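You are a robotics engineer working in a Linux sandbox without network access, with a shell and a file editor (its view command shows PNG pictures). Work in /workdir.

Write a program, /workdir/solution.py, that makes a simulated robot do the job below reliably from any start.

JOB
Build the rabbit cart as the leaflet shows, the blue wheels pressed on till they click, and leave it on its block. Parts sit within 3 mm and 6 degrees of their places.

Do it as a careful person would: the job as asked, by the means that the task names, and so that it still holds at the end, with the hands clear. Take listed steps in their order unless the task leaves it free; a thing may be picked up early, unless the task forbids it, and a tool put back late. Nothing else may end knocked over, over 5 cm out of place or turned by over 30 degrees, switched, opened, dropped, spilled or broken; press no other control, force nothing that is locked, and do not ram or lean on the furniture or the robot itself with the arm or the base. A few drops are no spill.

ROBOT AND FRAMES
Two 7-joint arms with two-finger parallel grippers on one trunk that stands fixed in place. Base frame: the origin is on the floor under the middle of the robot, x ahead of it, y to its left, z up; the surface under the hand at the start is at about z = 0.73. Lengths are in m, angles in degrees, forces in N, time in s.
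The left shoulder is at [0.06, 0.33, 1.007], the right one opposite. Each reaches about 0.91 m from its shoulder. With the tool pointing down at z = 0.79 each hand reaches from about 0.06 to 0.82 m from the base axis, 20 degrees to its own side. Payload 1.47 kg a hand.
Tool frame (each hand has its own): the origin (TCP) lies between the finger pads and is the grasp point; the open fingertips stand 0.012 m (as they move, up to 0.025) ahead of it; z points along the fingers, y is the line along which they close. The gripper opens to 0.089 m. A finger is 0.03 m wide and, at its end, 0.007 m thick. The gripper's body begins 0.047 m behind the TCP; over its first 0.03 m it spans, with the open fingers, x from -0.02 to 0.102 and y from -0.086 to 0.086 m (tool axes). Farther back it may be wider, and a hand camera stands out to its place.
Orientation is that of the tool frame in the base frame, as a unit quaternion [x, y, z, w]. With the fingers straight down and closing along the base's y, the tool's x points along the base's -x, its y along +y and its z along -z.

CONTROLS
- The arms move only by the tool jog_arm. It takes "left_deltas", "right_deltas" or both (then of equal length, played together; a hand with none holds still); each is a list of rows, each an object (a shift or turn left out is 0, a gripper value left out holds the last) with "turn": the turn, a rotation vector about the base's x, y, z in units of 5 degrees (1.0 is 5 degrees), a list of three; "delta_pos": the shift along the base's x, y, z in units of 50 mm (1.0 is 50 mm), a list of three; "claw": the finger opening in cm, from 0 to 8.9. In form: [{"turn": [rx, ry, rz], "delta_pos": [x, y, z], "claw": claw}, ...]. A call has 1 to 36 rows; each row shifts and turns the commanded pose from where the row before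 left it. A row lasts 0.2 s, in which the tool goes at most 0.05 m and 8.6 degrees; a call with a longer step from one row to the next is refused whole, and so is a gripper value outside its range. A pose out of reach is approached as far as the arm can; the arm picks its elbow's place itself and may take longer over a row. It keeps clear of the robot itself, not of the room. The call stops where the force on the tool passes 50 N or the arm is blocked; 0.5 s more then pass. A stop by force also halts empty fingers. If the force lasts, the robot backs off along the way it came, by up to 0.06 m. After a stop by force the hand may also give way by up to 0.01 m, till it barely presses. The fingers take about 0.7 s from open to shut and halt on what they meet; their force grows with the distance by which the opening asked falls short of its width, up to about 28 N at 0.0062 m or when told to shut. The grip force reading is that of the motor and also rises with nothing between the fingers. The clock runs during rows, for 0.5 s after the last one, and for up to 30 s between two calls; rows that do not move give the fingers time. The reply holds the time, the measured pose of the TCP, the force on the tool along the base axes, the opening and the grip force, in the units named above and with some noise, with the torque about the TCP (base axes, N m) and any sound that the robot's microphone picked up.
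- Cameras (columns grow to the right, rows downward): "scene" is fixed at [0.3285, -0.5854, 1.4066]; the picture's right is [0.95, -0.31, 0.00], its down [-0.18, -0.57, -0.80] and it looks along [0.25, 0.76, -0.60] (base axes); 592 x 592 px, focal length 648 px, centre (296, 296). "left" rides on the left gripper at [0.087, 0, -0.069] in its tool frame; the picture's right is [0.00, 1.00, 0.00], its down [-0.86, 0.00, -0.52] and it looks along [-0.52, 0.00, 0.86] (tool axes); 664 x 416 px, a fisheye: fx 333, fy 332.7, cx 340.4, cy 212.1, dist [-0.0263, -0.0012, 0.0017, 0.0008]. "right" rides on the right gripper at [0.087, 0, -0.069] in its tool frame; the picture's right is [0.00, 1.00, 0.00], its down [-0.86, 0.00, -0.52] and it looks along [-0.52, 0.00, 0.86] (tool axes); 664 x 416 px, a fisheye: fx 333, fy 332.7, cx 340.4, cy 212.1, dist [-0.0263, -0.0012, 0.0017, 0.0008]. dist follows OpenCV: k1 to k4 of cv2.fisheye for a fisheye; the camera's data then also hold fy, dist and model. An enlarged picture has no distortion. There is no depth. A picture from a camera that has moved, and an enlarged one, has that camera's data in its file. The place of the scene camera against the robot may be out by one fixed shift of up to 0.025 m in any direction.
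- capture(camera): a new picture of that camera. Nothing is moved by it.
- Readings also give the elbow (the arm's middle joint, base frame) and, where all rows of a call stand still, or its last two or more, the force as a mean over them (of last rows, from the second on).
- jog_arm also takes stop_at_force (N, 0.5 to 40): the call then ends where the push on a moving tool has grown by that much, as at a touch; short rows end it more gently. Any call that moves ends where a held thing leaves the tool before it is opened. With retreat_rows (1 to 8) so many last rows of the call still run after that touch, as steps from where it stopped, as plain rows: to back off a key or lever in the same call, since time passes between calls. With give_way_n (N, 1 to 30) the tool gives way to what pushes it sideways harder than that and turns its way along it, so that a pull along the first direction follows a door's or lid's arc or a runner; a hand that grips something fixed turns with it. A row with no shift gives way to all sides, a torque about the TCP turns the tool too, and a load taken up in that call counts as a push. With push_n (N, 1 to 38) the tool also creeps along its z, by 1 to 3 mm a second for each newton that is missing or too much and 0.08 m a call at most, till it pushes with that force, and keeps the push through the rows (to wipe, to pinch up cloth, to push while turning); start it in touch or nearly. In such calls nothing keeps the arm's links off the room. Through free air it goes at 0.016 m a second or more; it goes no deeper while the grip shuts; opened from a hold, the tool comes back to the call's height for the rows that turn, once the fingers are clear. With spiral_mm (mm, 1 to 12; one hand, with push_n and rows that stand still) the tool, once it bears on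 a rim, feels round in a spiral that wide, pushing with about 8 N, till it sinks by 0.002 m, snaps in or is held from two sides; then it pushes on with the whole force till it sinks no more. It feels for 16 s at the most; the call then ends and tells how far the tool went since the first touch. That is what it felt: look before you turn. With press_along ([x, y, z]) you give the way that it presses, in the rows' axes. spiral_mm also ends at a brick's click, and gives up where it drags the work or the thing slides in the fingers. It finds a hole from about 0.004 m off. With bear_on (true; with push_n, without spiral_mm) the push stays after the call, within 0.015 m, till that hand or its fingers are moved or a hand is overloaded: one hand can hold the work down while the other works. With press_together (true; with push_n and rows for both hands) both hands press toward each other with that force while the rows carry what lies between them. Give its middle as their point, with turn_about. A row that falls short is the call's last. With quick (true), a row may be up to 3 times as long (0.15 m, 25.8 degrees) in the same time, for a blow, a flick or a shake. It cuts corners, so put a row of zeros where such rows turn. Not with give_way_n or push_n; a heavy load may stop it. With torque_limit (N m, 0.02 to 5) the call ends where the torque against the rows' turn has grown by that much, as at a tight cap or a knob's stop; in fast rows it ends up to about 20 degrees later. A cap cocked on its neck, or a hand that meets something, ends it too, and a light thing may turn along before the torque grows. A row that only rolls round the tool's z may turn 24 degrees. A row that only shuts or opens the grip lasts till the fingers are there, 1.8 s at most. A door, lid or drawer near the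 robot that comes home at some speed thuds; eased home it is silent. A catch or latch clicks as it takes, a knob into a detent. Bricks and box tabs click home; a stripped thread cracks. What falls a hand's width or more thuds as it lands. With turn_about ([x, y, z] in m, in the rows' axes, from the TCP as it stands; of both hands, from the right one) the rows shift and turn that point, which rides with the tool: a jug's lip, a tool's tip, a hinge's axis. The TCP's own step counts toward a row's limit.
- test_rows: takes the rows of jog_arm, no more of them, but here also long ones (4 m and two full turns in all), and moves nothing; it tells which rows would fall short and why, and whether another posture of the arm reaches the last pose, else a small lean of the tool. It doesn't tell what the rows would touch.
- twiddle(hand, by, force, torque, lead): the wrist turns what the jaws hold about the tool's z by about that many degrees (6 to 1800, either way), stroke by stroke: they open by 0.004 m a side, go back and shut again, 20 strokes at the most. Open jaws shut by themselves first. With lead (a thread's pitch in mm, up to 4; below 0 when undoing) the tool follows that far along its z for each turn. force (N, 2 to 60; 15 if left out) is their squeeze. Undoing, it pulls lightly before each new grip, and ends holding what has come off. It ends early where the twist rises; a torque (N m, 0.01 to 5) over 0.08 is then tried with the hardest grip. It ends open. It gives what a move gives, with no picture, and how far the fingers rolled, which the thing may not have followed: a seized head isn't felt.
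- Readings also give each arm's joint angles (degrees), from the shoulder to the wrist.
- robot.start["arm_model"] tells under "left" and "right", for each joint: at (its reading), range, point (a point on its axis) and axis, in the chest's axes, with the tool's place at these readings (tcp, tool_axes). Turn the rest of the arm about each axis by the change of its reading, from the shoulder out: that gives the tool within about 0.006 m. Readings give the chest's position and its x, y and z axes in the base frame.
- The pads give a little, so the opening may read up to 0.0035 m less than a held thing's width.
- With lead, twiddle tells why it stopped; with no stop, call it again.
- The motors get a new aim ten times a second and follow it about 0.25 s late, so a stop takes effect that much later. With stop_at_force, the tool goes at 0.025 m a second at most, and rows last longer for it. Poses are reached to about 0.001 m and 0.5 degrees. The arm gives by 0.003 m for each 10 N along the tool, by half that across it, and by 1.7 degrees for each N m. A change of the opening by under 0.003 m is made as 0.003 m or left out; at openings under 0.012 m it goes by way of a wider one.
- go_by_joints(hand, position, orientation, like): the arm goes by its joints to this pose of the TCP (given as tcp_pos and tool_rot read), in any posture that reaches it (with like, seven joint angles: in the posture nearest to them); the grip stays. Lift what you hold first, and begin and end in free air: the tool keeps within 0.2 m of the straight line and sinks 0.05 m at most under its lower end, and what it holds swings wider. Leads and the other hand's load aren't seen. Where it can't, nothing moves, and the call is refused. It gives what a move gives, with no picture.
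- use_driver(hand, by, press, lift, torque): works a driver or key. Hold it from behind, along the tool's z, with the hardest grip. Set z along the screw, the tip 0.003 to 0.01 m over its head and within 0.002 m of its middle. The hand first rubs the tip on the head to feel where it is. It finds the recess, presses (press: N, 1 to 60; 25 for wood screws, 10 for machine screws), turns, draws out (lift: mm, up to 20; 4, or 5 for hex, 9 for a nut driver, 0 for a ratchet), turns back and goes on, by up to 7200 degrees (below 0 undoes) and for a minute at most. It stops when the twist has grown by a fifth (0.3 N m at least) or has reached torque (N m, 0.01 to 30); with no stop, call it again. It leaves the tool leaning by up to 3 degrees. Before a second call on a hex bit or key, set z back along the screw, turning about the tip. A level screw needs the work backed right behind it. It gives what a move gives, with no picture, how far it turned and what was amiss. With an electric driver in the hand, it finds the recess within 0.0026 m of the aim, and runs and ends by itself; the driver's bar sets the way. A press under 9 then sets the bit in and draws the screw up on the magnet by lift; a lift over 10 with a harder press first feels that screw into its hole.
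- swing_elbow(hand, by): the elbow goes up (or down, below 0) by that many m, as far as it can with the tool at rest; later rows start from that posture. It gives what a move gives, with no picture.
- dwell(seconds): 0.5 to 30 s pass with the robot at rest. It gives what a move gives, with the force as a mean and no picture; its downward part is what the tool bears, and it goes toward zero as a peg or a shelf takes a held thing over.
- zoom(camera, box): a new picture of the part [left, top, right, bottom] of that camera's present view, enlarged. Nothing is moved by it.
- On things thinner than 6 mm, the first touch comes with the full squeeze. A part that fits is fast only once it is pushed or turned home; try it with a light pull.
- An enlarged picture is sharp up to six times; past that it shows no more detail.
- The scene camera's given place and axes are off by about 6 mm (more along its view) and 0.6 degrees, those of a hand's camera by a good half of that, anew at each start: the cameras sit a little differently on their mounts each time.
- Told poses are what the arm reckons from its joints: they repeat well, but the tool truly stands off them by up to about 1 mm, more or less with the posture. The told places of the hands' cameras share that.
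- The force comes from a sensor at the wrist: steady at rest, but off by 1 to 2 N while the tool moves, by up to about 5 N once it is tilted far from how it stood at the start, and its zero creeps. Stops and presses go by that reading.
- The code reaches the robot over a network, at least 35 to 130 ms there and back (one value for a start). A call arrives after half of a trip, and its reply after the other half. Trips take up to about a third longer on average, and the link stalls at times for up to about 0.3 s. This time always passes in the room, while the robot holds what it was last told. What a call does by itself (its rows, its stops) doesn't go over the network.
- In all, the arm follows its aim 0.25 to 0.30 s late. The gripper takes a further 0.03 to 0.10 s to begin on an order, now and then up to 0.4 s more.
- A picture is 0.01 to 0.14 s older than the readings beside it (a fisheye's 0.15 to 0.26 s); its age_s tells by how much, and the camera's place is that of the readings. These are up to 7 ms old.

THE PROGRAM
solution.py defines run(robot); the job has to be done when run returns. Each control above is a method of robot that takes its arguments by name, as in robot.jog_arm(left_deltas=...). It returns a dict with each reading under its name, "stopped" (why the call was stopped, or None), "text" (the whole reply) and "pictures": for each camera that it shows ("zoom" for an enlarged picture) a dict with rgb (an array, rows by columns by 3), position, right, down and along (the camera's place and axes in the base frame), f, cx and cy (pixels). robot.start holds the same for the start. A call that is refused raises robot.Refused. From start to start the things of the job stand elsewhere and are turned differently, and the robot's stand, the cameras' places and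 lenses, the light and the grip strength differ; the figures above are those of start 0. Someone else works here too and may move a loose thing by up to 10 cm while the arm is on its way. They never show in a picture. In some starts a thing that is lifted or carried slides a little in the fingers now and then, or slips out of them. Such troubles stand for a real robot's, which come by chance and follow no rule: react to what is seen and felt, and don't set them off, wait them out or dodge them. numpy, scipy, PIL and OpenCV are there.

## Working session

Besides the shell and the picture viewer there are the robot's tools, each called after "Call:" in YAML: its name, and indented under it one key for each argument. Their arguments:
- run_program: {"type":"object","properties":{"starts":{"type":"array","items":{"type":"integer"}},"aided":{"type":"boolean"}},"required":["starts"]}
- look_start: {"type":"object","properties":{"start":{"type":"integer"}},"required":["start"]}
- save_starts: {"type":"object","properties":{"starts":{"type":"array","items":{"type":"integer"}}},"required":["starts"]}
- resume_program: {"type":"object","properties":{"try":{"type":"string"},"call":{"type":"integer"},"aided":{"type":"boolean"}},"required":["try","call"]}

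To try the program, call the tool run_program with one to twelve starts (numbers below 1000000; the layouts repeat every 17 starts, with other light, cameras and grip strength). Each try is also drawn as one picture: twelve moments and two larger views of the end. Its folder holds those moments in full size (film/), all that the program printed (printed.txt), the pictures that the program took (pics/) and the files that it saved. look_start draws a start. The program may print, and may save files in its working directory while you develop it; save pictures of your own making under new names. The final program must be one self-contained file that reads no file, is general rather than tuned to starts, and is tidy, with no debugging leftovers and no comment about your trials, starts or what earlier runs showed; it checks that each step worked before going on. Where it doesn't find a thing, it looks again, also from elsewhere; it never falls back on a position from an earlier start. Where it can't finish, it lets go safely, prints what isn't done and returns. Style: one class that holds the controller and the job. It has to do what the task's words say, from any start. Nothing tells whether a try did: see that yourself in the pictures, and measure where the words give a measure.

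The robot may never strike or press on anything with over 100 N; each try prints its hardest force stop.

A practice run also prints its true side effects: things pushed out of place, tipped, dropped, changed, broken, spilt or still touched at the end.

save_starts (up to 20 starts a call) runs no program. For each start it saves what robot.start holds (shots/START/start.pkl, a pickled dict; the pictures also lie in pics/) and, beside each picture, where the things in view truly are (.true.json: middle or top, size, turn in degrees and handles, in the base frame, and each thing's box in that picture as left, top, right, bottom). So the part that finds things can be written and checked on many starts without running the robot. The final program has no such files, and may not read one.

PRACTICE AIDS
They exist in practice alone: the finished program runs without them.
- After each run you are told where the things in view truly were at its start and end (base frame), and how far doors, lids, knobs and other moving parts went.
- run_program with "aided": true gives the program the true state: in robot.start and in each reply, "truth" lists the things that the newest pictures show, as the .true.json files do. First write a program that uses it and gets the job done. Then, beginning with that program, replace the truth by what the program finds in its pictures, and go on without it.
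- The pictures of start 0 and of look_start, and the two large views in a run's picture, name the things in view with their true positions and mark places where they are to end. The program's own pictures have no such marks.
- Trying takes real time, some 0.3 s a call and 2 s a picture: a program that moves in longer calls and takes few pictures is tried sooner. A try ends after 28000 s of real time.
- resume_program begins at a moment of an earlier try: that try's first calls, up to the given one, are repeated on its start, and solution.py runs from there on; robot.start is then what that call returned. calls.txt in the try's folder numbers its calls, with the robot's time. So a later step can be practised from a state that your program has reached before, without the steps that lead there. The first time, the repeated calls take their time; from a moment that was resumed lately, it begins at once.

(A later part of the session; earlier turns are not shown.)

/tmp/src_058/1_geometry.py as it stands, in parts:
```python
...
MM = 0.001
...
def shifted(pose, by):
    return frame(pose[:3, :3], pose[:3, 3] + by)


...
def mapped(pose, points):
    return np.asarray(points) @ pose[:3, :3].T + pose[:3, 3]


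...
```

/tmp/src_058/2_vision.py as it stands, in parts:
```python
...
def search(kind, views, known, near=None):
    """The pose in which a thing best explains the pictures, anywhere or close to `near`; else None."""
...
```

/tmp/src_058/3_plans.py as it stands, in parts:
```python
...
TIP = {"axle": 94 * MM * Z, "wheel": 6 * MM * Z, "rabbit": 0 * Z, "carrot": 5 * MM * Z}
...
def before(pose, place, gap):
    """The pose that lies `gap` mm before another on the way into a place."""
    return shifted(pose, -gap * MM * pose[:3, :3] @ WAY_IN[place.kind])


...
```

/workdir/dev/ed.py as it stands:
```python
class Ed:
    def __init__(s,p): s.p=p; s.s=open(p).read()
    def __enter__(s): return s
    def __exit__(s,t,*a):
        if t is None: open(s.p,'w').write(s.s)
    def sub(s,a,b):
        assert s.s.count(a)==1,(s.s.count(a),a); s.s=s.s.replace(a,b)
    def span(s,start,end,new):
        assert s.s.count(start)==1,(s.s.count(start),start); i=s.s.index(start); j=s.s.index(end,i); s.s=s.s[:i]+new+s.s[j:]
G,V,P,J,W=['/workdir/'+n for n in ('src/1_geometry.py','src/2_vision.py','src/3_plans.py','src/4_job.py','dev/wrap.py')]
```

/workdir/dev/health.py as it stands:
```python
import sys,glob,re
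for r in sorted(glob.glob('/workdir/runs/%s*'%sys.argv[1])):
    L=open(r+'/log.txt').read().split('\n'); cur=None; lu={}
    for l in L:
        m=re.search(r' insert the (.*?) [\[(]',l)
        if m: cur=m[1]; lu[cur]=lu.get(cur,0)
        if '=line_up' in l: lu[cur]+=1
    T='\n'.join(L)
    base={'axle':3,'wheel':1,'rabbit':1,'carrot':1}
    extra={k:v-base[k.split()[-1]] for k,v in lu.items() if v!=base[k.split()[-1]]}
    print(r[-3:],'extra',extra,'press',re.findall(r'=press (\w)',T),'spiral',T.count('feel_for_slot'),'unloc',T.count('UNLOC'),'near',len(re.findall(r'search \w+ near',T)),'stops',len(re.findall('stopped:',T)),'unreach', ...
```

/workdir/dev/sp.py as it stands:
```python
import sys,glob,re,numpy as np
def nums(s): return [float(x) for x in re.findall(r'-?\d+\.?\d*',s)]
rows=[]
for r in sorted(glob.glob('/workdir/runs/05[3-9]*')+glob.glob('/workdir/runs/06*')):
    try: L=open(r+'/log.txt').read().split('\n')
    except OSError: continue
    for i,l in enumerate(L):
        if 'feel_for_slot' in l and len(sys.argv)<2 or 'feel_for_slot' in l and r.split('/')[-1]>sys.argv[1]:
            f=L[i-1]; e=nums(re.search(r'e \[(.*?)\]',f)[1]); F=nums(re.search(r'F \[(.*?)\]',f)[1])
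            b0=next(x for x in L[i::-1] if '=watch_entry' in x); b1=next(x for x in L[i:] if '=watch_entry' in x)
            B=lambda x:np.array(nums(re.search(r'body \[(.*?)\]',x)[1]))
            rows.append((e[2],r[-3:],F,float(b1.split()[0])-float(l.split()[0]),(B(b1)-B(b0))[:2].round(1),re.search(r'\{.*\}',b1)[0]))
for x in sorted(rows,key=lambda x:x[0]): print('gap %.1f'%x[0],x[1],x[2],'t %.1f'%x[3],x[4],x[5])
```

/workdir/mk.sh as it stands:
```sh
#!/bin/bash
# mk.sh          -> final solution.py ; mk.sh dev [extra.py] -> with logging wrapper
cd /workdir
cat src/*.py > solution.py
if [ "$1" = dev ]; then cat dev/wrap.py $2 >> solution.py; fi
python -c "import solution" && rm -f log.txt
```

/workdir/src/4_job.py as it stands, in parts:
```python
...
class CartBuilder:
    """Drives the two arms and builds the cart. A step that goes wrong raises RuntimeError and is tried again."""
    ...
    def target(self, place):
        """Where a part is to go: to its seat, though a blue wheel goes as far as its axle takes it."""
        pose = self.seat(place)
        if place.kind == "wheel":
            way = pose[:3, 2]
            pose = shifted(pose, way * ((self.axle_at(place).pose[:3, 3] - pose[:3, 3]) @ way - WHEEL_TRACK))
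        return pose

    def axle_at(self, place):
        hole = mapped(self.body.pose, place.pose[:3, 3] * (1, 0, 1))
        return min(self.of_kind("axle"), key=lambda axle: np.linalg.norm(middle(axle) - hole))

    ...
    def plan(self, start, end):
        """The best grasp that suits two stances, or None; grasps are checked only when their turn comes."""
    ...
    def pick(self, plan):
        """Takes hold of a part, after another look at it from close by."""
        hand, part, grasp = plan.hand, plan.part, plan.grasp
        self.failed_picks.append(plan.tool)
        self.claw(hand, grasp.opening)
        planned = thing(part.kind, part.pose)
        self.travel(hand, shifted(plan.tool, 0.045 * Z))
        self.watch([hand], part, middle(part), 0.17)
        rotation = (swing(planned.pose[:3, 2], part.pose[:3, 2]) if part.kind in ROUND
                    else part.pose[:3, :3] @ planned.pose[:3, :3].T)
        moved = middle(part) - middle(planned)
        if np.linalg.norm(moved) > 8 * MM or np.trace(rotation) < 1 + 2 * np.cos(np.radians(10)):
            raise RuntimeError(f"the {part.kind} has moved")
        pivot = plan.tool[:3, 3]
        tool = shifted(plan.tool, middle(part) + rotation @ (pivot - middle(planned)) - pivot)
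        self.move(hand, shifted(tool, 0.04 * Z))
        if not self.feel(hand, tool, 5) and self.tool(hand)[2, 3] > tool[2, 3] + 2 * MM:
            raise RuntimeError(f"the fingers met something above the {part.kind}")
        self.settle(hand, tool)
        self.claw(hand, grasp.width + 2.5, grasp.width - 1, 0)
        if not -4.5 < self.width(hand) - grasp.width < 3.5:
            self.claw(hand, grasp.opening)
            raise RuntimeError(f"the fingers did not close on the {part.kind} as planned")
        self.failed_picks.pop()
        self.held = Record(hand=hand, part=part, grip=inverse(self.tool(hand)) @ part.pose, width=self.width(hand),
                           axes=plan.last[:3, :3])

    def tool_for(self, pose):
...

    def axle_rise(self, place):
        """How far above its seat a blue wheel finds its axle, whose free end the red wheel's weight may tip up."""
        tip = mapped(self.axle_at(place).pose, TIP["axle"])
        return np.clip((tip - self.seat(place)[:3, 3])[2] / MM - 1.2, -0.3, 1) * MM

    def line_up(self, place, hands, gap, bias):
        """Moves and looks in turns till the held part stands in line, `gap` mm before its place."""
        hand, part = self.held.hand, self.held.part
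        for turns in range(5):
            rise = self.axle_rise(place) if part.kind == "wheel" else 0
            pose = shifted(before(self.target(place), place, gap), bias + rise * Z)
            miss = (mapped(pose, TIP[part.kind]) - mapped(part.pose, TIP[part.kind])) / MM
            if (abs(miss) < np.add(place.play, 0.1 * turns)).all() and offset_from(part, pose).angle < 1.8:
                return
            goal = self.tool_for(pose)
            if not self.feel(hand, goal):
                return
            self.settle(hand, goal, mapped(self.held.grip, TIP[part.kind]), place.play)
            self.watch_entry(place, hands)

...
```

Call:
run_program:
  starts: [182,183,184,185,186,187,188,189,190,191]

```text
start 182: the program ran to its end; ended at 528 s after 364 calls; force stops 0; side effects: none; picture: runs/058_start182/film.png
truly, at the start (base frame, m): red wheel axle middle [0.51, 0.255, 0.775], turned 90.0 degrees; wooden carrot middle [0.6, -0.19, 0.787], turned -90.0 degrees; red wheel axle middle [0.51, 0.11, 0.775], turned 90.0 degrees; wooden carrot middle [0.675, -0.19, 0.787], turned -90.0 degrees; rabbit driver middle [0.511, -0.145, 0.796], turned -90.0 degrees; blue wheel middle [0.51, -0.011, 0.775], turned -64.0 degrees; blue wheel middle [0.51, -0.076, 0.775], turned -64.0 degrees; cart body middle [0.66, 0.05, 0.798], turned -90.0 degrees; cart board middle [0.615, 0.05, 0.757], turned -90.0 degrees
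truly, at the end (base frame, m): red wheel axle middle [0.616, 0.052, 0.78], turned -175.0 degrees; wooden carrot middle [0.699, 0.035, 0.833], turned -80.0 degrees; red wheel axle middle [0.705, 0.051, 0.78], turned -177.0 degrees; wooden carrot middle [0.699, 0.064, 0.833], turned 146.0 degrees; rabbit driver middle [0.631, 0.05, 0.846], turned -90.0 degrees; blue wheel middle [0.705, 0.005, 0.78], turned 0.0 degrees; blue wheel middle [0.615, 0.006, 0.78], turned 179.0 degrees; cart body middle [0.661, 0.05, 0.798], turned -90.0 degrees; cart board middle [0.615, 0.05, 0.757], turned -90.0 degrees; cart leaflet middle [0.926, 0.132, 0.863], turned -97.0 degrees
Mishap: the carrot slipped out of the fingers.
The rabbit cart is built.
clock 527.6 cpu 90 wall 937 looks 86 MB 352

start 183: the program ran to its end; ended at 638 s after 471 calls; force stops 0; side effects: none; picture: runs/058_start183/film.png
truly, at the start (base frame, m): red wheel axle middle [0.46, 0.205, 0.775], turned 90.0 degrees; wooden carrot middle [0.55, -0.24, 0.787], turned -90.0 degrees; red wheel axle middle [0.46, 0.06, 0.775], turned 90.0 degrees; wooden carrot middle [0.625, -0.24, 0.787], turned -90.0 degrees; rabbit driver middle [0.461, -0.195, 0.796], turned -90.0 degrees; blue wheel middle [0.46, -0.061, 0.775], turned -64.0 degrees; blue wheel middle [0.46, -0.126, 0.775], turned -64.0 degrees; cart body middle [0.61, 0.0, 0.798], turned -90.0 degrees; cart board middle [0.565, 0.0, 0.757], turned -90.0 degrees
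truly, at the end (base frame, m): red wheel axle middle [0.567, 0.001, 0.78], turned 180.0 degrees; wooden carrot middle [0.65, -0.015, 0.833], turned -90.0 degrees; red wheel axle middle [0.656, 0.001, 0.78], turned -177.0 degrees; wooden carrot middle [0.649, 0.015, 0.833], turned 141.0 degrees; rabbit driver middle [0.582, 0.0, 0.846], turned -90.0 degrees; blue wheel middle [0.657, -0.045, 0.78], turned 1.0 degrees; blue wheel middle [0.567, -0.045, 0.78], turned -180.0 degrees; cart body middle [0.611, 0.0, 0.798], turned -90.0 degrees; cart board middle [0.565, 0.0, 0.757], turned -90.0 degrees
Mishap: the carrot slipped out of the fingers.
Mishap: the carrot slipped out of the fingers.
The rabbit cart is built.
clock 637.7 cpu 108 wall 1042 looks 92 MB 376

start 184: the program ran to its end; ended at 491 s after 334 calls; force stops 0; side effects: none; picture: runs/058_start184/film.png
truly, at the start (base frame, m): red wheel axle middle [0.46, 0.155, 0.775], turned 90.0 degrees; wooden carrot middle [0.55, -0.29, 0.787], turned -90.0 degrees; red wheel axle middle [0.46, 0.01, 0.775], turned 90.0 degrees; wooden carrot middle [0.625, -0.29, 0.787], turned -90.0 degrees; rabbit driver middle [0.461, -0.245, 0.796], turned -90.0 degrees; blue wheel middle [0.46, -0.111, 0.775], turned -64.0 degrees; blue wheel middle [0.46, -0.176, 0.775], turned -64.0 degrees; cart body middle [0.61, -0.05, 0.798], turned -90.0 degrees
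truly, at the end (base frame, m): red wheel axle middle [0.565, -0.048, 0.78], turned -172.0 degrees; wooden carrot middle [0.648, -0.065, 0.833], turned -80.0 degrees; red wheel axle middle [0.655, -0.049, 0.78], turned -175.0 degrees; wooden carrot middle [0.649, -0.035, 0.833], turned -90.0 degrees; rabbit driver middle [0.581, -0.05, 0.846], turned -90.0 degrees; blue wheel middle [0.655, -0.095, 0.78], turned -180.0 degrees; blue wheel middle [0.565, -0.094, 0.78], turned 0.0 degrees; cart body middle [0.61, -0.05, 0.798], turned -90.0 degrees; cart board middle [0.565, -0.05, 0.757], turned -90.0 degrees
The rabbit cart is built.
clock 490.9 cpu 83 wall 883 looks 81 MB 305

start 185: the program ran to its end; ended at 467 s after 330 calls; force stops 0; side effects: none; picture: runs/058_start185/film.png
truly, at the start (base frame, m): red wheel axle middle [0.41, 0.205, 0.775], turned 90.0 degrees; wooden carrot middle [0.5, -0.24, 0.787], turned -90.0 degrees; red wheel axle middle [0.41, 0.06, 0.775], turned 90.0 degrees; wooden carrot middle [0.575, -0.24, 0.787], turned -90.0 degrees; rabbit driver middle [0.411, -0.195, 0.796], turned -90.0 degrees; blue wheel middle [0.41, -0.061, 0.775], turned -64.0 degrees; blue wheel middle [0.41, -0.126, 0.775], turned -64.0 degrees; cart body middle [0.56, 0.0, 0.798], turned -90.0 degrees; cart board middle [0.515, 0.0, 0.757], turned -90.0 degrees
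truly, at the end (base frame, m): red wheel axle middle [0.515, 0.002, 0.78], turned -167.0 degrees; wooden carrot middle [0.597, -0.015, 0.833], turned -90.0 degrees; red wheel axle middle [0.604, 0.001, 0.78], turned -169.0 degrees; wooden carrot middle [0.597, 0.015, 0.833], turned -90.0 degrees; rabbit driver middle [0.53, 0.0, 0.846], turned -91.0 degrees; blue wheel middle [0.605, -0.045, 0.78], turned 0.0 degrees; blue wheel middle [0.515, -0.044, 0.78], turned 180.0 degrees; cart body middle [0.559, 0.0, 0.798], turned -90.0 degrees; cart board middle [0.515, 0.0, 0.757], turned -90.0 degrees
The rabbit cart is built.
clock 466.9 cpu 80 wall 829 looks 79 MB 306

start 186: the program ran to its end; ended at 463 s after 335 calls; force stops 0; side effects: none; picture: runs/058_start186/film.png
truly, at the start (base frame, m): red wheel axle middle [0.46, 0.255, 0.775], turned 90.0 degrees; wooden carrot middle [0.55, -0.19, 0.787], turned -90.0 degrees; red wheel axle middle [0.46, 0.11, 0.775], turned 90.0 degrees; wooden carrot middle [0.625, -0.19, 0.787], turned -90.0 degrees; rabbit driver middle [0.461, -0.145, 0.796], turned -90.0 degrees; blue wheel middle [0.46, -0.011, 0.775], turned -64.0 degrees; blue wheel middle [0.46, -0.076, 0.775], turned -64.0 degrees; cart body middle [0.61, 0.05, 0.798], turned -90.0 degrees; cart board middle [0.565, 0.05, 0.757], turned -90.0 degrees
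truly, at the end (base frame, m): red wheel axle middle [0.565, 0.051, 0.78], turned -180.0 degrees; wooden carrot middle [0.648, 0.035, 0.833], turned -90.0 degrees; red wheel axle middle [0.656, 0.051, 0.78], turned -177.0 degrees; wooden carrot middle [0.648, 0.064, 0.833], turned -90.0 degrees; rabbit driver middle [0.581, 0.05, 0.846], turned -90.0 degrees; blue wheel middle [0.656, 0.005, 0.78], turned 0.0 degrees; blue wheel middle [0.565, 0.005, 0.78], turned 180.0 degrees; cart body middle [0.61, 0.05, 0.798], turned -90.0 degrees; cart board middle [0.565, 0.05, 0.757], turned -90.0 degrees
The rabbit cart is built.
clock 462.8 cpu 81 wall 853 looks 80 MB 306

start 187: the program ran to its end; ended at 473 s after 332 calls; force stops 0; side effects: none; picture: runs/058_start187/film.png
truly, at the start (base frame, m): red wheel axle middle [0.51, 0.255, 0.775], turned 90.0 degrees; wooden carrot middle [0.6, -0.19, 0.787], turned -90.0 degrees; red wheel axle middle [0.51, 0.11, 0.775], turned 90.0 degrees; wooden carrot middle [0.675, -0.19, 0.787], turned -90.0 degrees; rabbit driver middle [0.511, -0.145, 0.796], turned -90.0 degrees; blue wheel middle [0.51, -0.011, 0.775], turned -64.0 degrees; blue wheel middle [0.51, -0.076, 0.775], turned -64.0 degrees; cart body middle [0.66, 0.05, 0.798], turned -90.0 degrees; cart board middle [0.615, 0.05, 0.757], turned -90.0 degrees
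truly, at the end (base frame, m): red wheel axle middle [0.616, 0.051, 0.78], turned -175.0 degrees; wooden carrot middle [0.7, 0.034, 0.833], turned -90.0 degrees; red wheel axle middle [0.706, 0.051, 0.78], turned -180.0 degrees; wooden carrot middle [0.699, 0.065, 0.833], turned -100.0 degrees; rabbit driver middle [0.632, 0.049, 0.846], turned -90.0 degrees; blue wheel middle [0.706, 0.005, 0.78], turned -180.0 degrees; blue wheel middle [0.617, 0.005, 0.78], turned 180.0 degrees; cart body middle [0.661, 0.05, 0.798], turned -90.0 degrees; cart board middle [0.615, 0.05, 0.757], turned -90.0 degrees
The rabbit cart is built.
clock 473.1 cpu 80 wall 848 looks 81 MB 303

start 188: the program ran to its end; ended at 457 s after 328 calls; force stops 0; side effects: none; picture: runs/058_start188/film.png
truly, at the start (base frame, m): red wheel axle middle [0.51, 0.105, 0.775], turned 90.0 degrees; wooden carrot middle [0.6, -0.34, 0.787], turned -90.0 degrees; red wheel axle middle [0.51, -0.04, 0.775], turned 90.0 degrees; wooden carrot middle [0.675, -0.34, 0.787], turned -90.0 degrees; rabbit driver middle [0.511, -0.295, 0.796], turned -90.0 degrees; blue wheel middle [0.51, -0.161, 0.775], turned -64.0 degrees; blue wheel middle [0.51, -0.226, 0.775], turned -64.0 degrees; cart body middle [0.66, -0.1, 0.798], turned -90.0 degrees; cart board middle [0.615, -0.1, 0.757], turned -90.0 degrees
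truly, at the end (base frame, m): red wheel axle middle [0.616, -0.099, 0.78], turned -176.0 degrees; wooden carrot middle [0.699, -0.115, 0.833], turned -90.0 degrees; red wheel axle middle [0.706, -0.099, 0.78], turned -177.0 degrees; wooden carrot middle [0.699, -0.085, 0.833], turned -100.0 degrees; rabbit driver middle [0.631, -0.1, 0.846], turned -90.0 degrees; blue wheel middle [0.706, -0.145, 0.78], turned 0.0 degrees; blue wheel middle [0.616, -0.145, 0.78], turned 1.0 degrees; cart body middle [0.661, -0.1, 0.798], turned -90.0 degrees; cart board middle [0.615, -0.1, 0.757], turned -90.0 degrees
The rabbit cart is built.
clock 457.4 cpu 80 wall 819 looks 81 MB 304

start 189: the program ran to its end; ended at 526 s after 399 calls; force stops 0; side effects: none; picture: runs/058_start189/film.png
truly, at the start (base frame, m): red wheel axle middle [0.61, 0.205, 0.775], turned 90.0 degrees; wooden carrot middle [0.7, -0.24, 0.787], turned -90.0 degrees; red wheel axle middle [0.61, 0.06, 0.775], turned 90.0 degrees; wooden carrot middle [0.775, -0.24, 0.787], turned -90.0 degrees; rabbit driver middle [0.611, -0.195, 0.796], turned -90.0 degrees; blue wheel middle [0.61, -0.061, 0.775], turned -64.0 degrees; blue wheel middle [0.61, -0.126, 0.775], turned -64.0 degrees
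truly, at the end (base frame, m): red wheel axle middle [0.716, 0.001, 0.78], turned -177.0 degrees; wooden carrot middle [0.799, 0.015, 0.833], turned -110.0 degrees; red wheel axle middle [0.806, 0.002, 0.78], turned 0.0 degrees; wooden carrot middle [0.799, -0.014, 0.833], turned -80.0 degrees; rabbit driver middle [0.732, 0.0, 0.846], turned -89.0 degrees; blue wheel middle [0.806, -0.044, 0.78], turned 0.0 degrees; blue wheel middle [0.716, -0.045, 0.78], turned 177.0 degrees; cart body middle [0.761, 0.0, 0.798], turned -90.0 degrees; cart board middle [0.715, 0.0, 0.757], turned -90.0 degrees
The rabbit cart is built.
clock 526.0 cpu 93 wall 967 looks 101 MB 306

start 190: the program ran to its end; ended at 470 s after 332 calls; force stops 0; side effects: none; picture: runs/058_start190/film.png
truly, at the start (base frame, m): red wheel axle middle [0.56, 0.255, 0.775], turned 90.0 degrees; wooden carrot middle [0.65, -0.19, 0.787], turned -90.0 degrees; red wheel axle middle [0.56, 0.11, 0.775], turned 90.0 degrees; wooden carrot middle [0.725, -0.19, 0.787], turned -90.0 degrees; rabbit driver middle [0.561, -0.145, 0.796], turned -90.0 degrees; blue wheel middle [0.56, -0.011, 0.775], turned -64.0 degrees; blue wheel middle [0.56, -0.076, 0.775], turned -64.0 degrees; cart body middle [0.71, 0.05, 0.798], turned -90.0 degrees; cart board middle [0.665, 0.05, 0.757], turned -90.0 degrees
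truly, at the end (base frame, m): red wheel axle middle [0.664, 0.051, 0.78], turned 179.0 degrees; wooden carrot middle [0.747, 0.035, 0.833], turned -90.0 degrees; red wheel axle middle [0.754, 0.052, 0.78], turned -170.0 degrees; wooden carrot middle [0.747, 0.065, 0.833], turned -90.0 degrees; rabbit driver middle [0.679, 0.051, 0.846], turned -90.0 degrees; blue wheel middle [0.754, 0.006, 0.78], turned 0.0 degrees; blue wheel middle [0.663, 0.005, 0.78], turned 0.0 degrees; cart body middle [0.709, 0.05, 0.798], turned -90.0 degrees; cart board middle [0.665, 0.05, 0.757], turned -90.0 degrees
The rabbit cart is built.
clock 469.8 cpu 80 wall 855 looks 79 MB 305

start 191: the program ran to its end; ended at 479 s after 339 calls; force stops 0; side effects: none; picture: runs/058_start191/film.png
truly, at the start (base frame, m): red wheel axle middle [0.56, 0.255, 0.775], turned 90.0 degrees; wooden carrot middle [0.65, -0.19, 0.787], turned -90.0 degrees; red wheel axle middle [0.56, 0.11, 0.775], turned 90.0 degrees; wooden carrot middle [0.725, -0.19, 0.787], turned -90.0 degrees; rabbit driver middle [0.561, -0.145, 0.796], turned -90.0 degrees; blue wheel middle [0.56, -0.011, 0.775], turned -64.0 degrees; blue wheel middle [0.56, -0.076, 0.775], turned -64.0 degrees; cart body middle [0.71, 0.05, 0.798], turned -90.0 degrees
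truly, at the end (base frame, m): red wheel axle middle [0.664, 0.051, 0.78], turned -165.0 degrees; wooden carrot middle [0.748, 0.036, 0.833], turned -80.0 degrees; red wheel axle middle [0.754, 0.052, 0.78], turned -175.0 degrees; wooden carrot middle [0.747, 0.066, 0.833], turned -100.0 degrees; rabbit driver middle [0.68, 0.05, 0.846], turned -89.0 degrees; blue wheel middle [0.754, 0.006, 0.78], turned 1.0 degrees; blue wheel middle [0.665, 0.005, 0.78], turned 1.0 degrees; cart body middle [0.709, 0.05, 0.798], turned -89.0 degrees; cart board middle [0.665, 0.05, 0.757], turned -90.0 degrees
The rabbit cart is built.
clock 479.1 cpu 82 wall 874 looks 84 MB 307
```

```bash
cd /workdir && python dev/health.py 058; python dev/sp.py 058; grep -nE "=watch_entry|=feel|insert" runs/058_start189/log.txt | sed -E "s/grip .* body/body/; s/z\[.*x\[/x[/" | cut -c1-140 | awk '/rear blue wheel/{f=1} /rabbit/{f=0} f' | head -60
```

```text
182 extra {} press ['T', 'T'] spiral 0 unloc 0 near 0 stops 0 unreach 0 body 45.8 -0.1 -0.3
183 extra {} press ['T', 'T'] spiral 1 unloc 0 near 0 stops 3 unreach 0 body 46.6  0.2 -0.3
184 extra {} press ['T', 'T'] spiral 1 unloc 0 near 0 stops 1 unreach 0 body 45.4  0.5 -0.2
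185 extra {} press ['T', 'T'] spiral 1 unloc 0 near 0 stops 2 unreach 0 body 44.8 -0.2 -0.2
186 extra {} press ['T', 'T'] spiral 1 unloc 0 near 0 stops 1 unreach 0 body 45.9  0.1 -0.2
187 extra {} press ['T', 'T'] spiral 1 unloc 0 near 0 stops 2 unreach 0 body 46.5 -0.1 -0.2
188 extra {} press ['T', 'T'] spiral 1 unloc 0 near 0 stops 2 unreach 0 body 46.  -0.2 -0.2
189 extra {'front axle': 3} press ['T', 'T'] spiral 1 unloc 0 near 0 stops 5 unreach 6 body 46.   0.6 -0.2
190 extra {} press ['T', 'T'] spiral 0 unloc 0 near 0 stops 0 unreach 1 body 44.1  0.5 -0.3
191 extra {} press ['T', 'T'] spiral 0 unloc 0 near 0 stops 0 unreach 1 body 44.2  0.4 -0.2
gap 0.4 186 [0.2, -0.9, 1.2] t 0.0 [0.2 0.4] {'gap': 0.16, 'miss': 0.34, 'angle': 0.86}
gap 16.0 184 [0.3, -0.4, -0.2] t 2.1 [0.4 0. ] {'gap': 0.29, 'miss': 0.28, 'angle': 0.69}
gap 19.2 183 [0.6, -0.6, -0.2] t 4.2 [ 0.6 -0.4] {'gap': 0.27, 'miss': 0.62, 'angle': 0.51}
gap 19.8 185 [0.5, -0.7, 1.3] t 6.0 [-1.6 -0.4] {'gap': -0.26, 'miss': 0.59, 'angle': 0.37}
gap 20.1 188 [0.1, 0.2, 0.6] t 5.6 [0.1 0. ] {'gap': 0.01, 'miss': 0.37, 'angle': 0.73}
gap 20.4 187 [-0.4, -0.3, 0.7] t 5.2 [ 1.8 -0.4] {'gap': 0.1, 'miss': 0.38, 'angle': 0.54}
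gap 20.9 189 [-0.7, -0.4, 0.2] t 5.0 [1.6 0. ] {'gap': 0.6, 'miss': 1.15, 'angle': 0.89}
322: 229.6  insert the rear blue wheel ['right']
332: 234.3   =watch_entry {'gap': 27.9, 'miss': 14.15, 'angle': 0.12} body [45.1 -0.4  0.1] x[57.3  0.1 -0.2] 1.0s
333: 237.4    =feel True e [ 0.8  0.4 -0.3] [-0.2 -0.4  0.2] F [-0.5 -0.  -0.9]  0.0s
341: 238.7    =watch_entry {'gap': 14.95, 'miss': 0.24, 'angle': 0.11} body [44.9 -0.6  0.2] x[57.3  0.1 -0.2] 0.8s
343: 241.4   =feel True e [-0.5 -0.   0.7] [0. 0. 0.] F [-0.2 -0.6 -1. ]  0.0s
350: 241.4   =watch_entry {'gap': 1.41, 'miss': 1.07, 'angle': 0.26} body [45.  -0.5  0.1] x[57.3  0.  -0.2] 0.8s
357: 253.7    =feel True e [-0.  -0.5  0.5] [ 0.2  0.2 -0.2] F [-1.  -0.1 -0.8]  0.0s
363: 258.1   =feel True e [ 0.2 -0.3  0.9] [ 0.2 -0.3  0.2] F [-0.8 -0.3 -1.3]  0.0s
400: 292.1    =feel True e [-0.7 -0.5 -0.2] [-0.1  0.1 -0.1] F [-0.5  0.8  0.3]  0.0s
406: 295.6   =feel True e [ 0.   0.2 -0.4] [-0.   0.3  0. ] F [-0.8  0.9  0.6]  0.0s
413: 301.9    =feel True e [ 0.2 -0.  -0.8] [-0.  -0.2  0.1] F [-0.3 -0.1 -0.5]  0.0s
417: 306.8   =feel True e [ 0.7 -0.8 -0.3] [0.2 0.4 0.2] F [-0.1  0.1 -0.5]  0.0s
420: 309.8  insert the front blue wheel ['right']
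430: 314.0   =watch_entry {'gap': 27.37, 'miss': 14.19, 'angle': 0.15} body [43.9 -0.7  0.2] x[57.3  0.3 -0.1] 0.9s
431: 317.0    =feel True e [ 0.3  0.4 -0.6] [ 0.1 -0.2  0. ] F [-0.1 -0.1 -0.6]  0.0s
439: 317.0    =watch_entry {'gap': 14.96, 'miss': 0.88, 'angle': 0.27} body [44.  -0.2  0.3] x[57.3  0.3 -0.1] 0.8s
441: 319.8   =feel True e [-0.1 -0.3  0.3] [0. 0. 0.] F [ 0.  -0.5 -0.5]  0.0s
448: 319.8   =watch_entry {'gap': 1.79, 'miss': 1.62, 'angle': 0.37} body [43.9 -0.1 -0. ] x[57.3  0.2 -0.1] 0.9s
453: 332.3    =feel True e [ 0.  -0.5  0.2] [ 0.1  0.2 -0.2] F [-0.9  0.1 -0.6]  0.0s
459: 336.8   =feel True e [-0.3 -0.   0.4] [ 0.1  0.2 -0.3] F [-0.9 -0.4 -0.9]  0.0s
499: 380.2    =feel True e [ 0.4 -0.4  0.4] [-0.1  0.3 -0.1] F [-0.1 -0.5 -0.2]  0.0s
503: 384.9   =feel True e [ 0.3 -0.1 -0.1] [ 0.1 -0.1 -0. ] F [ 0.1 -0.4 -0.7]  0.0s
```

```bash
cd /workdir && grep -nE "=watch_entry|=feel|insert|line_up" runs/058_start189/log.txt | sed -E "s/grip .* body/body/; s/z\[.*x\[/x[/" | cut -c1-130 | awk '/insert the front axle/{f=1} /blue wheel/{f=0} f' | head -50
```

```text
129: 141.1  insert the front axle ['left']
131: 146.8    =feel True e [ 0.9  0.2 -0.2] [-0.1 -0.2 -0.3] F [ 0.   0.2 -0.4]  0.0s
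136: 146.8   =watch_entry {'gap': 104.08, 'miss': 14.54, 'angle': 0.35} body [43.9  0.1  0.2] x[57.3 -1.1 -0. ] 0.3s
137: 149.2    =feel True e [-0.7  0.2 -0.3] [-0.   0.2  0.2] F [-0.3  0.2 -0.4]  0.0s
142: 149.2    =watch_entry {'gap': 92.07, 'miss': 0.19, 'angle': 0.25} body [43.9  0.3  0.4] x[57.3 -1.1 -0. ] 0.4s
143: 149.2   =line_up 92 {'gap': 92.07, 'miss': 0.19, 'angle': 0.25} 0.4s
144: 151.4   =feel True e [-0.4  0.6 -0.2] [0. 0. 0.] F [-0.2  0.6 -0.1]  0.0s
148: 151.4   =watch_entry {'gap': 80.56, 'miss': 0.86, 'angle': 0.29} body [43.9  0.2  0.5] x[57.3 -1.1 -0.1] 0.3s
149: 153.0    =feel True e [ 0.2 -0.6  0.4] [ 0.   0.2 -0.2] F [-0.2  0.4  0.2]  0.0s
154: 153.0    =watch_entry {'gap': 79.57, 'miss': 0.76, 'angle': 0.41} body [43.8  0.2  0.4] x[57.3 -1.1 -0.1] 0.4s
155: 153.0   =line_up 80 {'gap': 79.57, 'miss': 0.76, 'angle': 0.41} 0.4s
156: 157.4   =feel True e [-0.3  0.9 -0.6] [0. 0. 0.] F [-0.3  0.3  0.1]  0.0s
160: 157.4   =watch_entry {'gap': 23.95, 'miss': 0.97, 'angle': 0.83} body [43.5 -0.1 -0. ] x[57.3 -0.5 -0. ] 0.4s
161: 159.1    =feel True e [ 0.  -0.8 -0.2] [-0.1 -0.3 -0.1] F [-0.4  0.5 -0.5]  0.0s
166: 159.1    =watch_entry {'gap': 21.59, 'miss': 1.37, 'angle': 0.32} body [43.2 -0.2  0.4] x[57.3 -0.2 -0.7] 0.4s
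167: 160.8    =feel True e [ 0.1  0.9 -0.2] [ 0.2 -0.1  0.1] F [ 0.1  0.6 -0.2]  0.0s
172: 160.8    =watch_entry {'gap': 22.19, 'miss': 1.27, 'angle': 0.69} body [42.6  0.   0.6] x[57.3 -0.7 -1.3] 0.5s
173: 162.6    =feel True e [-0.3 -0.6  0.2] [ 0.2 -0.1  0.2] F [-0.6  0.3 -0.2]  0.0s
178: 162.6    =watch_entry {'gap': 21.45, 'miss': 1.09, 'angle': 0.16} body [42.5 -0.1  1. ] x[57.3 -0.5 -2. ] 0.4s
179: 164.2    =feel True e [0.4 0.7 0.2] [-0.1  0.4  0. ] F [-0.3  0.3  0. ]  0.0s
184: 164.2    =watch_entry {'gap': 22.15, 'miss': 1.25, 'angle': 0.44} body [41.9  0.2  1.5] x[57.2 -1.  -2.9] 0.4s
185: 165.8    =feel True e [-0.1 -0.8 -0.3] [-0.  -0.3 -0.1] F [ 0.1  0.4 -0.3]  0.0s
190: 165.8    =watch_entry {'gap': 21.35, 'miss': 1.37, 'angle': 0.13} body [41.7  0.2  1.9] x[57.2 -1.  -3.6] 0.4s
191: 165.8   =line_up 22 {'gap': 21.35, 'miss': 1.37, 'angle': 0.13} 2.2s
193: 167.8   =feel False e [-0.  10.5  0.2] [0. 0. 0.] F [0.1 0.4 0.1] STOP 0.0s
197: 167.8   =watch_entry {'gap': 13.32, 'miss': 1.64, 'angle': 0.03} body [40.6  0.2  2.2] x[57.2 -1.  -3.9] 0.4s
201: 169.6   =watch_entry {'gap': 21.43, 'miss': 1.43, 'angle': 0.04} body [40.9  0.2  1.9] x[57.2 -1.  -3.4] 0.4s
202: 171.2    =feel True e [-0.  -0.1  0.5] [-0.3  0.1  0. ] F [-0.2  0.  -0.3]  0.0s
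207: 172.5    =watch_entry {'gap': 21.71, 'miss': 0.97, 'angle': 0.31} body [40.3  0.2  2.7] x[57.1 -1.  -4.7] 0.6s
208: 174.4    =feel True e [0.3 0.1 0.5] [ 0.2  0.  -0. ] F [-0.3  0.5 -0.5]  0.0s
213: 174.4    =watch_entry {'gap': 22.16, 'miss': 1.32, 'angle': 0.46} body [39.7  0.3  3.6] x[56.9 -1.  -6.4] 0.4s
214: 176.1    =feel True e [-0.3  0.1  0.1] [ 0.  -0.2  0.1] F [-0.1  0.8 -0.5]  0.0s
219: 176.1    =watch_entry {'gap': 22.14, 'miss': 1.1, 'angle': 0.14} body [39.1  0.3  4.5] x[56.7 -1.  -7.9] 0.4s
220: 177.7    =feel True e [-0.1 -0.7 -0.1] [-0.1  0.2  0.2] F [-0.3  0.5 -0.2]  0.0s
225: 177.7    =watch_entry {'gap': 21.46, 'miss': 1.13, 'angle': 0.16} body [38.6  0.2  5.6] x[56.5 -0.9 -9.7] 0.6s
226: 179.6    =feel True e [0.3 0.6 0.2] [ 0.   0.2 -0.4] F [ 0.5  0.6 -0.8]  0.0s
231: 179.6    =watch_entry {'gap': 22.51, 'miss': 0.71, 'angle': 0.19} body [37.5  0.3  6.6] x[ 56.2  -1.1 -11. ] 0.4s
232: 179.6   =line_up 22 {'gap': 22.51, 'miss': 0.71, 'angle': 0.19} 2.4s
234: 181.2   =feel False e [ 0.  14.9 -0.5] [-0.1  0.  -0.2] F [-0.2  0.6  0. ] STOP 0.0s
238: 181.2   =watch_entry {'gap': 17.89, 'miss': 1.28, 'angle': 0.48} body [37.1  0.2  6.6] x[ 56.2  -1.  -10.9] 0.6s
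242: 183.3   =watch_entry {'gap': 22.16, 'miss': 1.17, 'angle': 0.44} body [37.1  0.3  6.5] x[ 56.3  -1.1 -10.8] 0.4s
243: 183.3   =line_up 22 {'gap': 22.16, 'miss': 1.17, 'angle': 0.44} 0.0s
245: 184.9   =feel False e [ 1.1 17.4 -0.9] [ 0.1 -0.   0.1] F [-0.6  0.1 -0.2] STOP 0.0s
249: 184.9   =watch_entry {'gap': 20.93, 'miss': 1.34, 'angle': 0.81} body [37.7  0.1  6.2] x[ 56.3  -0.6 -10.5] 0.4s
253: 186.5   =watch_entry {'gap': 24.1, 'miss': 1.71, 'angle': 0.39} body [37.3  0.3  6.6] x[ 56.2  -1.1 -10.9] 0.4s
254: 188.2    =feel True e [ 0.3 -0.1  0.2] [ 0.2 -0.2  0. ] F [ 0.   1.  -0.2]  0.0s
259: 188.2    =watch_entry {'gap': 23.3, 'miss': 1.6, 'angle': 0.91} body [37.8 -0.3  7.1] x[ 56.   -0.  -12.1] 0.5s
260: 189.9    =feel True e [-0.4 -0.7 -0. ] [-0.2 -0.2 -0. ] F [-0.3  0.5 -0.3]  0.0s
265: 189.9    =watch_entry {'gap': 21.28, 'miss': 1.15, 'angle': 0.14} body [37.6 -0.3  7.7] x[ 55.8  -0.  -13. ] 0.6s
266: 191.8    =feel True e [ 0.3 -0.2 -0.5] [-0.1 -0.2 -0.1] F [-0.3  0.4 -0.3]  0.0s
```

```bash
cd /workdir && sed -n '156,192p' runs/058_start189/log.txt | cut -c1-200; echo ...; sed -n '266,312p' runs/058_start189/log.txt | grep -E "=watch_entry|=feel|insert|line_up|let_go|fit body|touch" | sed -E "s/grip .* body/body/; s/z\[.*x\[/x[/" | cut -c1-130
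```

```text
 157.4   =feel True e [-0.3  0.9 -0.6] [0. 0. 0.] F [-0.3  0.3  0.1]  0.0s
 157.4    look#22 left f331 located [ 0.2 -0.2 -0.2]
 157.4    fit body agree 0.87/687 d [-0.3 -0.3 -0.4] [ 0.3 -0.1  0.6]
 157.4    fit axle agree 0.92/126 d [-0.   0.4  0.3] [ 0.2 -0.   0.1]
 157.4   =watch_entry {'gap': 23.95, 'miss': 0.97, 'angle': 0.83} grip [ 8.7 -0.5 17.7] [43.8 -0.5 36.9] body [43.5 -0.1 -0. ] z[ 0.   0.  57.3] x[57.3 -0.5 -0. ] 0.4s
 159.1    =feel True e [ 0.  -0.8 -0.2] [-0.1 -0.3 -0.1] F [-0.4  0.5 -0.5]  0.0s
 159.1    =settle e [ 0.  -0.8 -0.2] [-0.1 -0.3 -0.1] F [-0.4  0.5 -0.5]  0.0s
 159.1     look#23 left f332 located [-0.   0.2  0. ]
 159.1     fit body agree 0.85/657 d [-0.4 -0.2  0.4] [0.  0.7 0.3]
 159.1     fit axle agree 0.87/123 d [-0.  -0.1 -0.1] [ 0.2 -0.   0.1]
 159.1    =watch_entry {'gap': 21.59, 'miss': 1.37, 'angle': 0.32} grip [ 8.7 -0.4 17.9] [43.7 -0.6 37.1] body [43.2 -0.2  0.4] z[ 0.7  0.  57.3] x[57.3 -0.2 -0.7] 0.4s
 160.8    =feel True e [ 0.1  0.9 -0.2] [ 0.2 -0.1  0.1] F [ 0.1  0.6 -0.2]  0.0s
 160.8    =settle e [ 0.1  0.9 -0.2] [ 0.2 -0.1  0.1] F [ 0.1  0.6 -0.2]  0.0s
 160.8     look#24 left f332 located [ 0.   0.  -0.1]
 160.8     fit body agree 0.86/649 d [-0.5  0.2  0.3] [-0.   0.5 -0.5]
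 160.8     fit axle agree 0.89/126 d [-0.2 -0.   0.1] [-0. -0.  0.]
 160.8    =watch_entry {'gap': 22.19, 'miss': 1.27, 'angle': 0.69} grip [ 8.8 -0.3 17.8] [43.7 -0.6 37. ] body [42.6  0.   0.6] z[ 1.3  0.1 57.3] x[57.3 -0.7 -1.3] 0.5s
 162.6    =feel True e [-0.3 -0.6  0.2] [ 0.2 -0.1  0.2] F [-0.6  0.3 -0.2]  0.0s
 162.6    =settle e [-0.3 -0.6  0.2] [ 0.2 -0.1  0.2] F [-0.6  0.3 -0.2]  0.0s
 162.6     look#25 left f332 located [-0.1 -0.2  0.3]
 162.6     fit body agree 0.85/640 d [-0.1 -0.1  0.4] [0.  0.7 0.2]
 162.6     fit axle agree 0.89/123 d [ 0.2  0.  -0.3] [-0. -0.  0.]
 162.6    =watch_entry {'gap': 21.45, 'miss': 1.09, 'angle': 0.16} grip [ 8.7 -0.4 18. ] [43.7 -0.6 37. ] body [42.5 -0.1  1. ] z[ 2.   0.1 57.3] x[57.3 -0.5 -2. ] 0.4s
 164.2    =feel True e [0.4 0.7 0.2] [-0.1  0.4  0. ] F [-0.3  0.3  0. ]  0.0s
 164.2    =settle e [0.4 0.7 0.2] [-0.1  0.4  0. ] F [-0.3  0.3  0. ]  0.0s
 164.2     look#26 left f333 located [-0.2 -0.  -0.1]
 164.2     fit body agree 0.88/625 d [-0.6  0.3  0.5] [ 0.   0.9 -0.4]
 164.2     fit axle agree 0.96/124 d [ 0.   0.  -0.1] [ 0.1 -0.  -0. ]
 164.2    =watch_entry {'gap': 22.15, 'miss': 1.25, 'angle': 0.44} grip [ 8.6 -0.4 18.1] [43.6 -0.6 37.1] body [41.9  0.2  1.5] z[ 2.9  0.  57.2] x[57.2 -1.  -2.9] 0.4s
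 165.8    =feel True e [-0.1 -0.8 -0.3] [-0.  -0.3 -0.1] F [ 0.1  0.4 -0.3]  0.0s
 165.8    =settle e [-0.1 -0.8 -0.3] [-0.  -0.3 -0.1] F [ 0.1  0.4 -0.3]  0.0s
 165.8     look#27 left f332 located [ 0.1  0.1 -0.2]
 165.8     fit body agree 0.86/625 d [-0.2 -0.   0.4] [0.  0.7 0. ]
 165.8     fit axle agree 0.91/123 d [ 0.1  0.  -0.1] [-0.1  0.   0. ]
 165.8    =watch_entry {'gap': 21.35, 'miss': 1.37, 'angle': 0.13} grip [ 8.5 -0.5 18.1] [43.7 -0.6 37. ] body [41.7  0.2  1.9] z[ 3.6  0.  57.2] x[57.2 -1.  -3.6] 0.4s
 165.8   =line_up 22 {'gap': 21.35, 'miss': 1.37, 'angle': 0.13} 2.2s
 167.8    stopped: stopped in row 4 (left hand): the force on the tool changed by as much as was asked; the c
...
 191.8    =feel True e [ 0.3 -0.2 -0.5] [-0.1 -0.2 -0.1] F [-0.3  0.4 -0.3]  0.0s
 191.8     fit body agree 0.87/723 d [0.2 0.1 0.4] [-0.   0.8 -0.2]
 191.8    =watch_entry {'gap': 21.66, 'miss': 1.44, 'angle': 0.19} body [37.8 -0.2  8.1] x[ 55.6  -0.2 -13.8] 0.6s
 193.7    =feel True e [-0.1  0.4  0.4] [0.2 0.5 0.4] F [-0.1  0.5 -0.4]  0.0s
 193.7     fit body agree 0.90/670 d [0.4 0.1 0.5] [-0.1  1.  -0.2]
 193.7    =watch_entry {'gap': 21.81, 'miss': 1.37, 'angle': 0.58} body [38.2 -0.1  8.6] x[ 55.3  -0.4 -14.8] 0.4s
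 195.3    =feel True e [-0.3 -0.3 -0.4] [ 0.2 -0.1 -0.1] F [-0.3  0.3 -0.2]  0.0s
 196.5     fit body agree 0.90/662 d [1.3 0.3 0.3] [-0.1  1.2 -0.3]
 196.5    =watch_entry {'gap': 21.58, 'miss': 0.91, 'angle': 0.26} body [39.5  0.2  8.8] x[ 55.   -0.7 -16. ] 0.6s
 196.5   =line_up 22 {'gap': 21.58, 'miss': 0.91, 'angle': 0.26} 2.7s
 199.2   =feel True e [-0.6  0.7  0.4] [-0.4 -0.2 -0.1] F [-0.3  0.6 -0.4]  0.0s
 199.2    fit body agree 0.80/698 d [-1.8 -0.5  0.9] [0.2 0.7 0.7]
 199.2   =watch_entry {'gap': 4.52, 'miss': 0.12, 'angle': 1.23} body [37.6 -0.3  9.8] x[ 54.8  -0.  -16.6] 0.5s
 199.2   let_go
 203.2  fit body agree 0.54/615 d [13.2  0.  -9.7] [ -0.1 -16.1  -0.1]
 203.2  fit body agree 0.81/659 d [ 7.4  0.1 -9.6] [  0.  -16.7   0.1]
 203.2  touch_cap left the rear blue wheel axle
 211.6    =feel True e [0.4 0.6 0.8] [0.1 0.1 0. ] F [-0.2  0.7 -0.3]  0.0s
 211.6   fit body agree 0.92/544 d [-0.1 -0.  -0.1] [-0.  -0.  -0.1]
 215.0   =feel True e [-0.1  0.   0.2] [-0.4 -0.1 -0. ] F [-0.3  0.5  0.1]  0.0s
 215.0  fit body agree 0.83/724 d [ 0.1  0.  -0.1] [ 0.  -0.1  0.1]
```

```bash
cd /workdir && cat > dev/ax.py <<'E'
import sys,glob,re,numpy as np
def nums(s): return [float(x) for x in re.findall(r'-?\d+\.?\d*',s)]
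from collections import Counter
C=Counter()
for r in sorted(glob.glob('/workdir/runs/05[3-9]*')+glob.glob('/workdir/runs/04[03]*')+glob.glob('/workdir/runs/06*')):
    if len(sys.argv)>1 and r.split('/')[-1]<sys.argv[1]: continue
    try: L=open(r+'/log.txt').read().split('\n')
    except OSError: continue
    cur=None; seq=[]; n=0
    for l in L:
        if ' insert the ' in l: cur=re.search(r'insert the (.*?) [\[(]',l)[1]; seq=[]; B=[]; n=0
        if cur and 'axle' in cur:
            if '=watch_entry' in l:
                B.append(nums(re.search(r'body \[(.*?)\]',l)[1])+[nums(re.search(r' x\[(.*?)\]',l)[1])[2]])
                if l.startswith(l[:6]+'    =watch'): n+=1
            m=re.search(r'=line_up (\d+)',l)
            if m: seq.append('%s:%d'%(m[1],n)); C[m[1],n]+=1; n=0
            if 'let_go' in l:
                B=np.array(B); d=abs(B-B[0]).max(0)
                if d[0]>1.3 or d[2]>1.3 or len(seq)>3: print(r[-12:],cur,seq,'max body move',d.round(1))
                cur=None
print(sorted(C.items()))
E
python dev/ax.py
```

```text
Traceback (most recent call last):
  File "/workdir/dev/ax.py", line 11, in <module>
    if ' insert the ' in l: cur=re.search(r'insert the (.*?) [\[(]',l)[1]; seq=[]; B=[]; n=0
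                                ~~~~~~~~~~~~~~~~~~~~~~~~~~~~~~~~~~~~~~^^^
TypeError: 'NoneType' object is not subscriptable
```

```bash
cd /workdir && sed -i "s/if ' insert the ' in l: cur/if ' insert the ' in l and '!!' not in l: cur/" dev/ax.py && python dev/ax.py
```

```text
040_start111 rear axle ['92:2', '80:2', '22:1'] max body move [2.3 0.6 2.9 5.7]
040_start121 rear axle ['92:2', '80:0', '22:0'] max body move [2.  0.4 1.2 0.9]
043_start125 rear axle ['92:1', '80:1', '22:1'] max body move [2.  0.7 0.8 0.4]
043_start125 front axle ['92:1', '80:0', '22:2'] max body move [1.3 0.4 0.4 0.1]
043_start126 front axle ['92:2', '80:4', '22:5'] max body move [ 4.5  0.3  6.5 11.4]
043_start129 front axle ['92:1', '80:1', '80:5', '22:5'] max body move [ 6.6  1.   7.7 13.9]
043_start130 front axle ['92:1', '80:0', '22:1'] max body move [1.3 0.3 0.1 0. ]
053_start138 rear axle ['92:1', '80:0', '22:1'] max body move [1.8 0.6 1.7 0.8]
053_start138 front axle ['92:1', '80:4', '22:1'] max body move [3.1 0.6 2.5 4.9]
053_start139 rear axle ['92:1', '80:1', '22:2'] max body move [0.7 0.8 1.8 2.1]
054_start142 rear axle ['92:1', '80:0', '22:1'] max body move [2.1 0.2 1.3 0.9]
054_start145 front axle ['92:1', '92:1', '92:1', '92:1', '92:1', '92:2', '80:1', '22:3'] max body move [1.  0.2 0.8 1.9]
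055_start155 rear axle ['92:1', '80:0', '22:1'] max body move [1.7 0.4 0.6 0.5]
055_start159 rear axle ['92:1', '80:1', '22:1'] max body move [1.3 0.2 0.8 0.3]
055_start161 front axle ['92:1', '80:0', '22:0'] max body move [1.9 0.3 0.1 0.1]
057_start172 rear axle ['92:1', '80:0', '22:0'] max body move [2.  0.3 1.2 0.5]
057_start176 rear axle ['92:1', '80:0', '22:1'] max body move [1.8 0.6 0.5 0.4]
057_start176 front axle ['92:1', '80:2', '22:2'] max body move [1.6 1.4 0.9 0.2]
057_start179 rear axle ['92:1', '80:1', '22:2'] max body move [1.2 0.4 1.5 2.7]
057_start179 front axle ['92:1', '80:2', '22:5'] max body move [2.6 0.8 3.5 5.5]
058_start189 rear axle ['92:1', '80:1', '22:1'] max body move [1.7 0.3 0.8 0.3]
058_start189 front axle ['92:1', '80:1', '22:5', '22:5', '22:0', '22:5'] max body move [ 6.8  0.4  9.6 16.6]
[(('22', 0), 113), (('22', 1), 38), (('22', 2), 5), (('22', 3), 1), (('22', 5), 6), (('80', 0), 104), (('80', 1), 47), (('80', 2), 7), (('80', 4), 2), (('80', 5), 1), (('92', 1), 151), (('92', 2), 14)]
```

```bash
cd /workdir && python - <<'E'
exec(open('/workdir/dev/ed.py').read())
with Ed(J) as e:
    e.span('    def axle_rise(self, place):','            miss = (mapped(pose, TIP[part.kind]) - mapped(part.pose','''    def aim(self, place):
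        """Where a part is steered to; a blue wheel's axle may be tipped up by the red wheel's weight."""
        pose = self.target(place)
        if place.kind == "wheel":
            rise = (mapped(self.axle_at(place).pose, TIP["axle"]) - pose[:3, 3])[2] / MM
            pose = shifted(pose, np.clip(rise - 1.2, -0.3, 1) * MM * Z)
        return pose

    def line_up(self, place, hands, gap, bias):
        """Moves and looks in turns till the held part stands in line, `gap` mm before its place.

        A part that has entered keeps its aim, as it takes the light body along with every correction.
        """
        hand, part = self.held.hand, self.held.part
        for turns in range(5):
            if gap > place.entry or self.held.aim is None:
                self.held.aim = self.aim(place)
            pose = shifted(before(self.held.aim, place, gap), bias)
''')
    e.sub('''                           axes=plan.last[:3, :3])
''','''                           axes=plan.last[:3, :3], aim=None)
''')
E
cat > dev/x3.py <<'E'
def _stop(self, place): raise TimeoutError('axles done')
CartBuilder.mount_wheel = _stop
E
./mk.sh dev dev/x3.py
```

```text
(no output)
```

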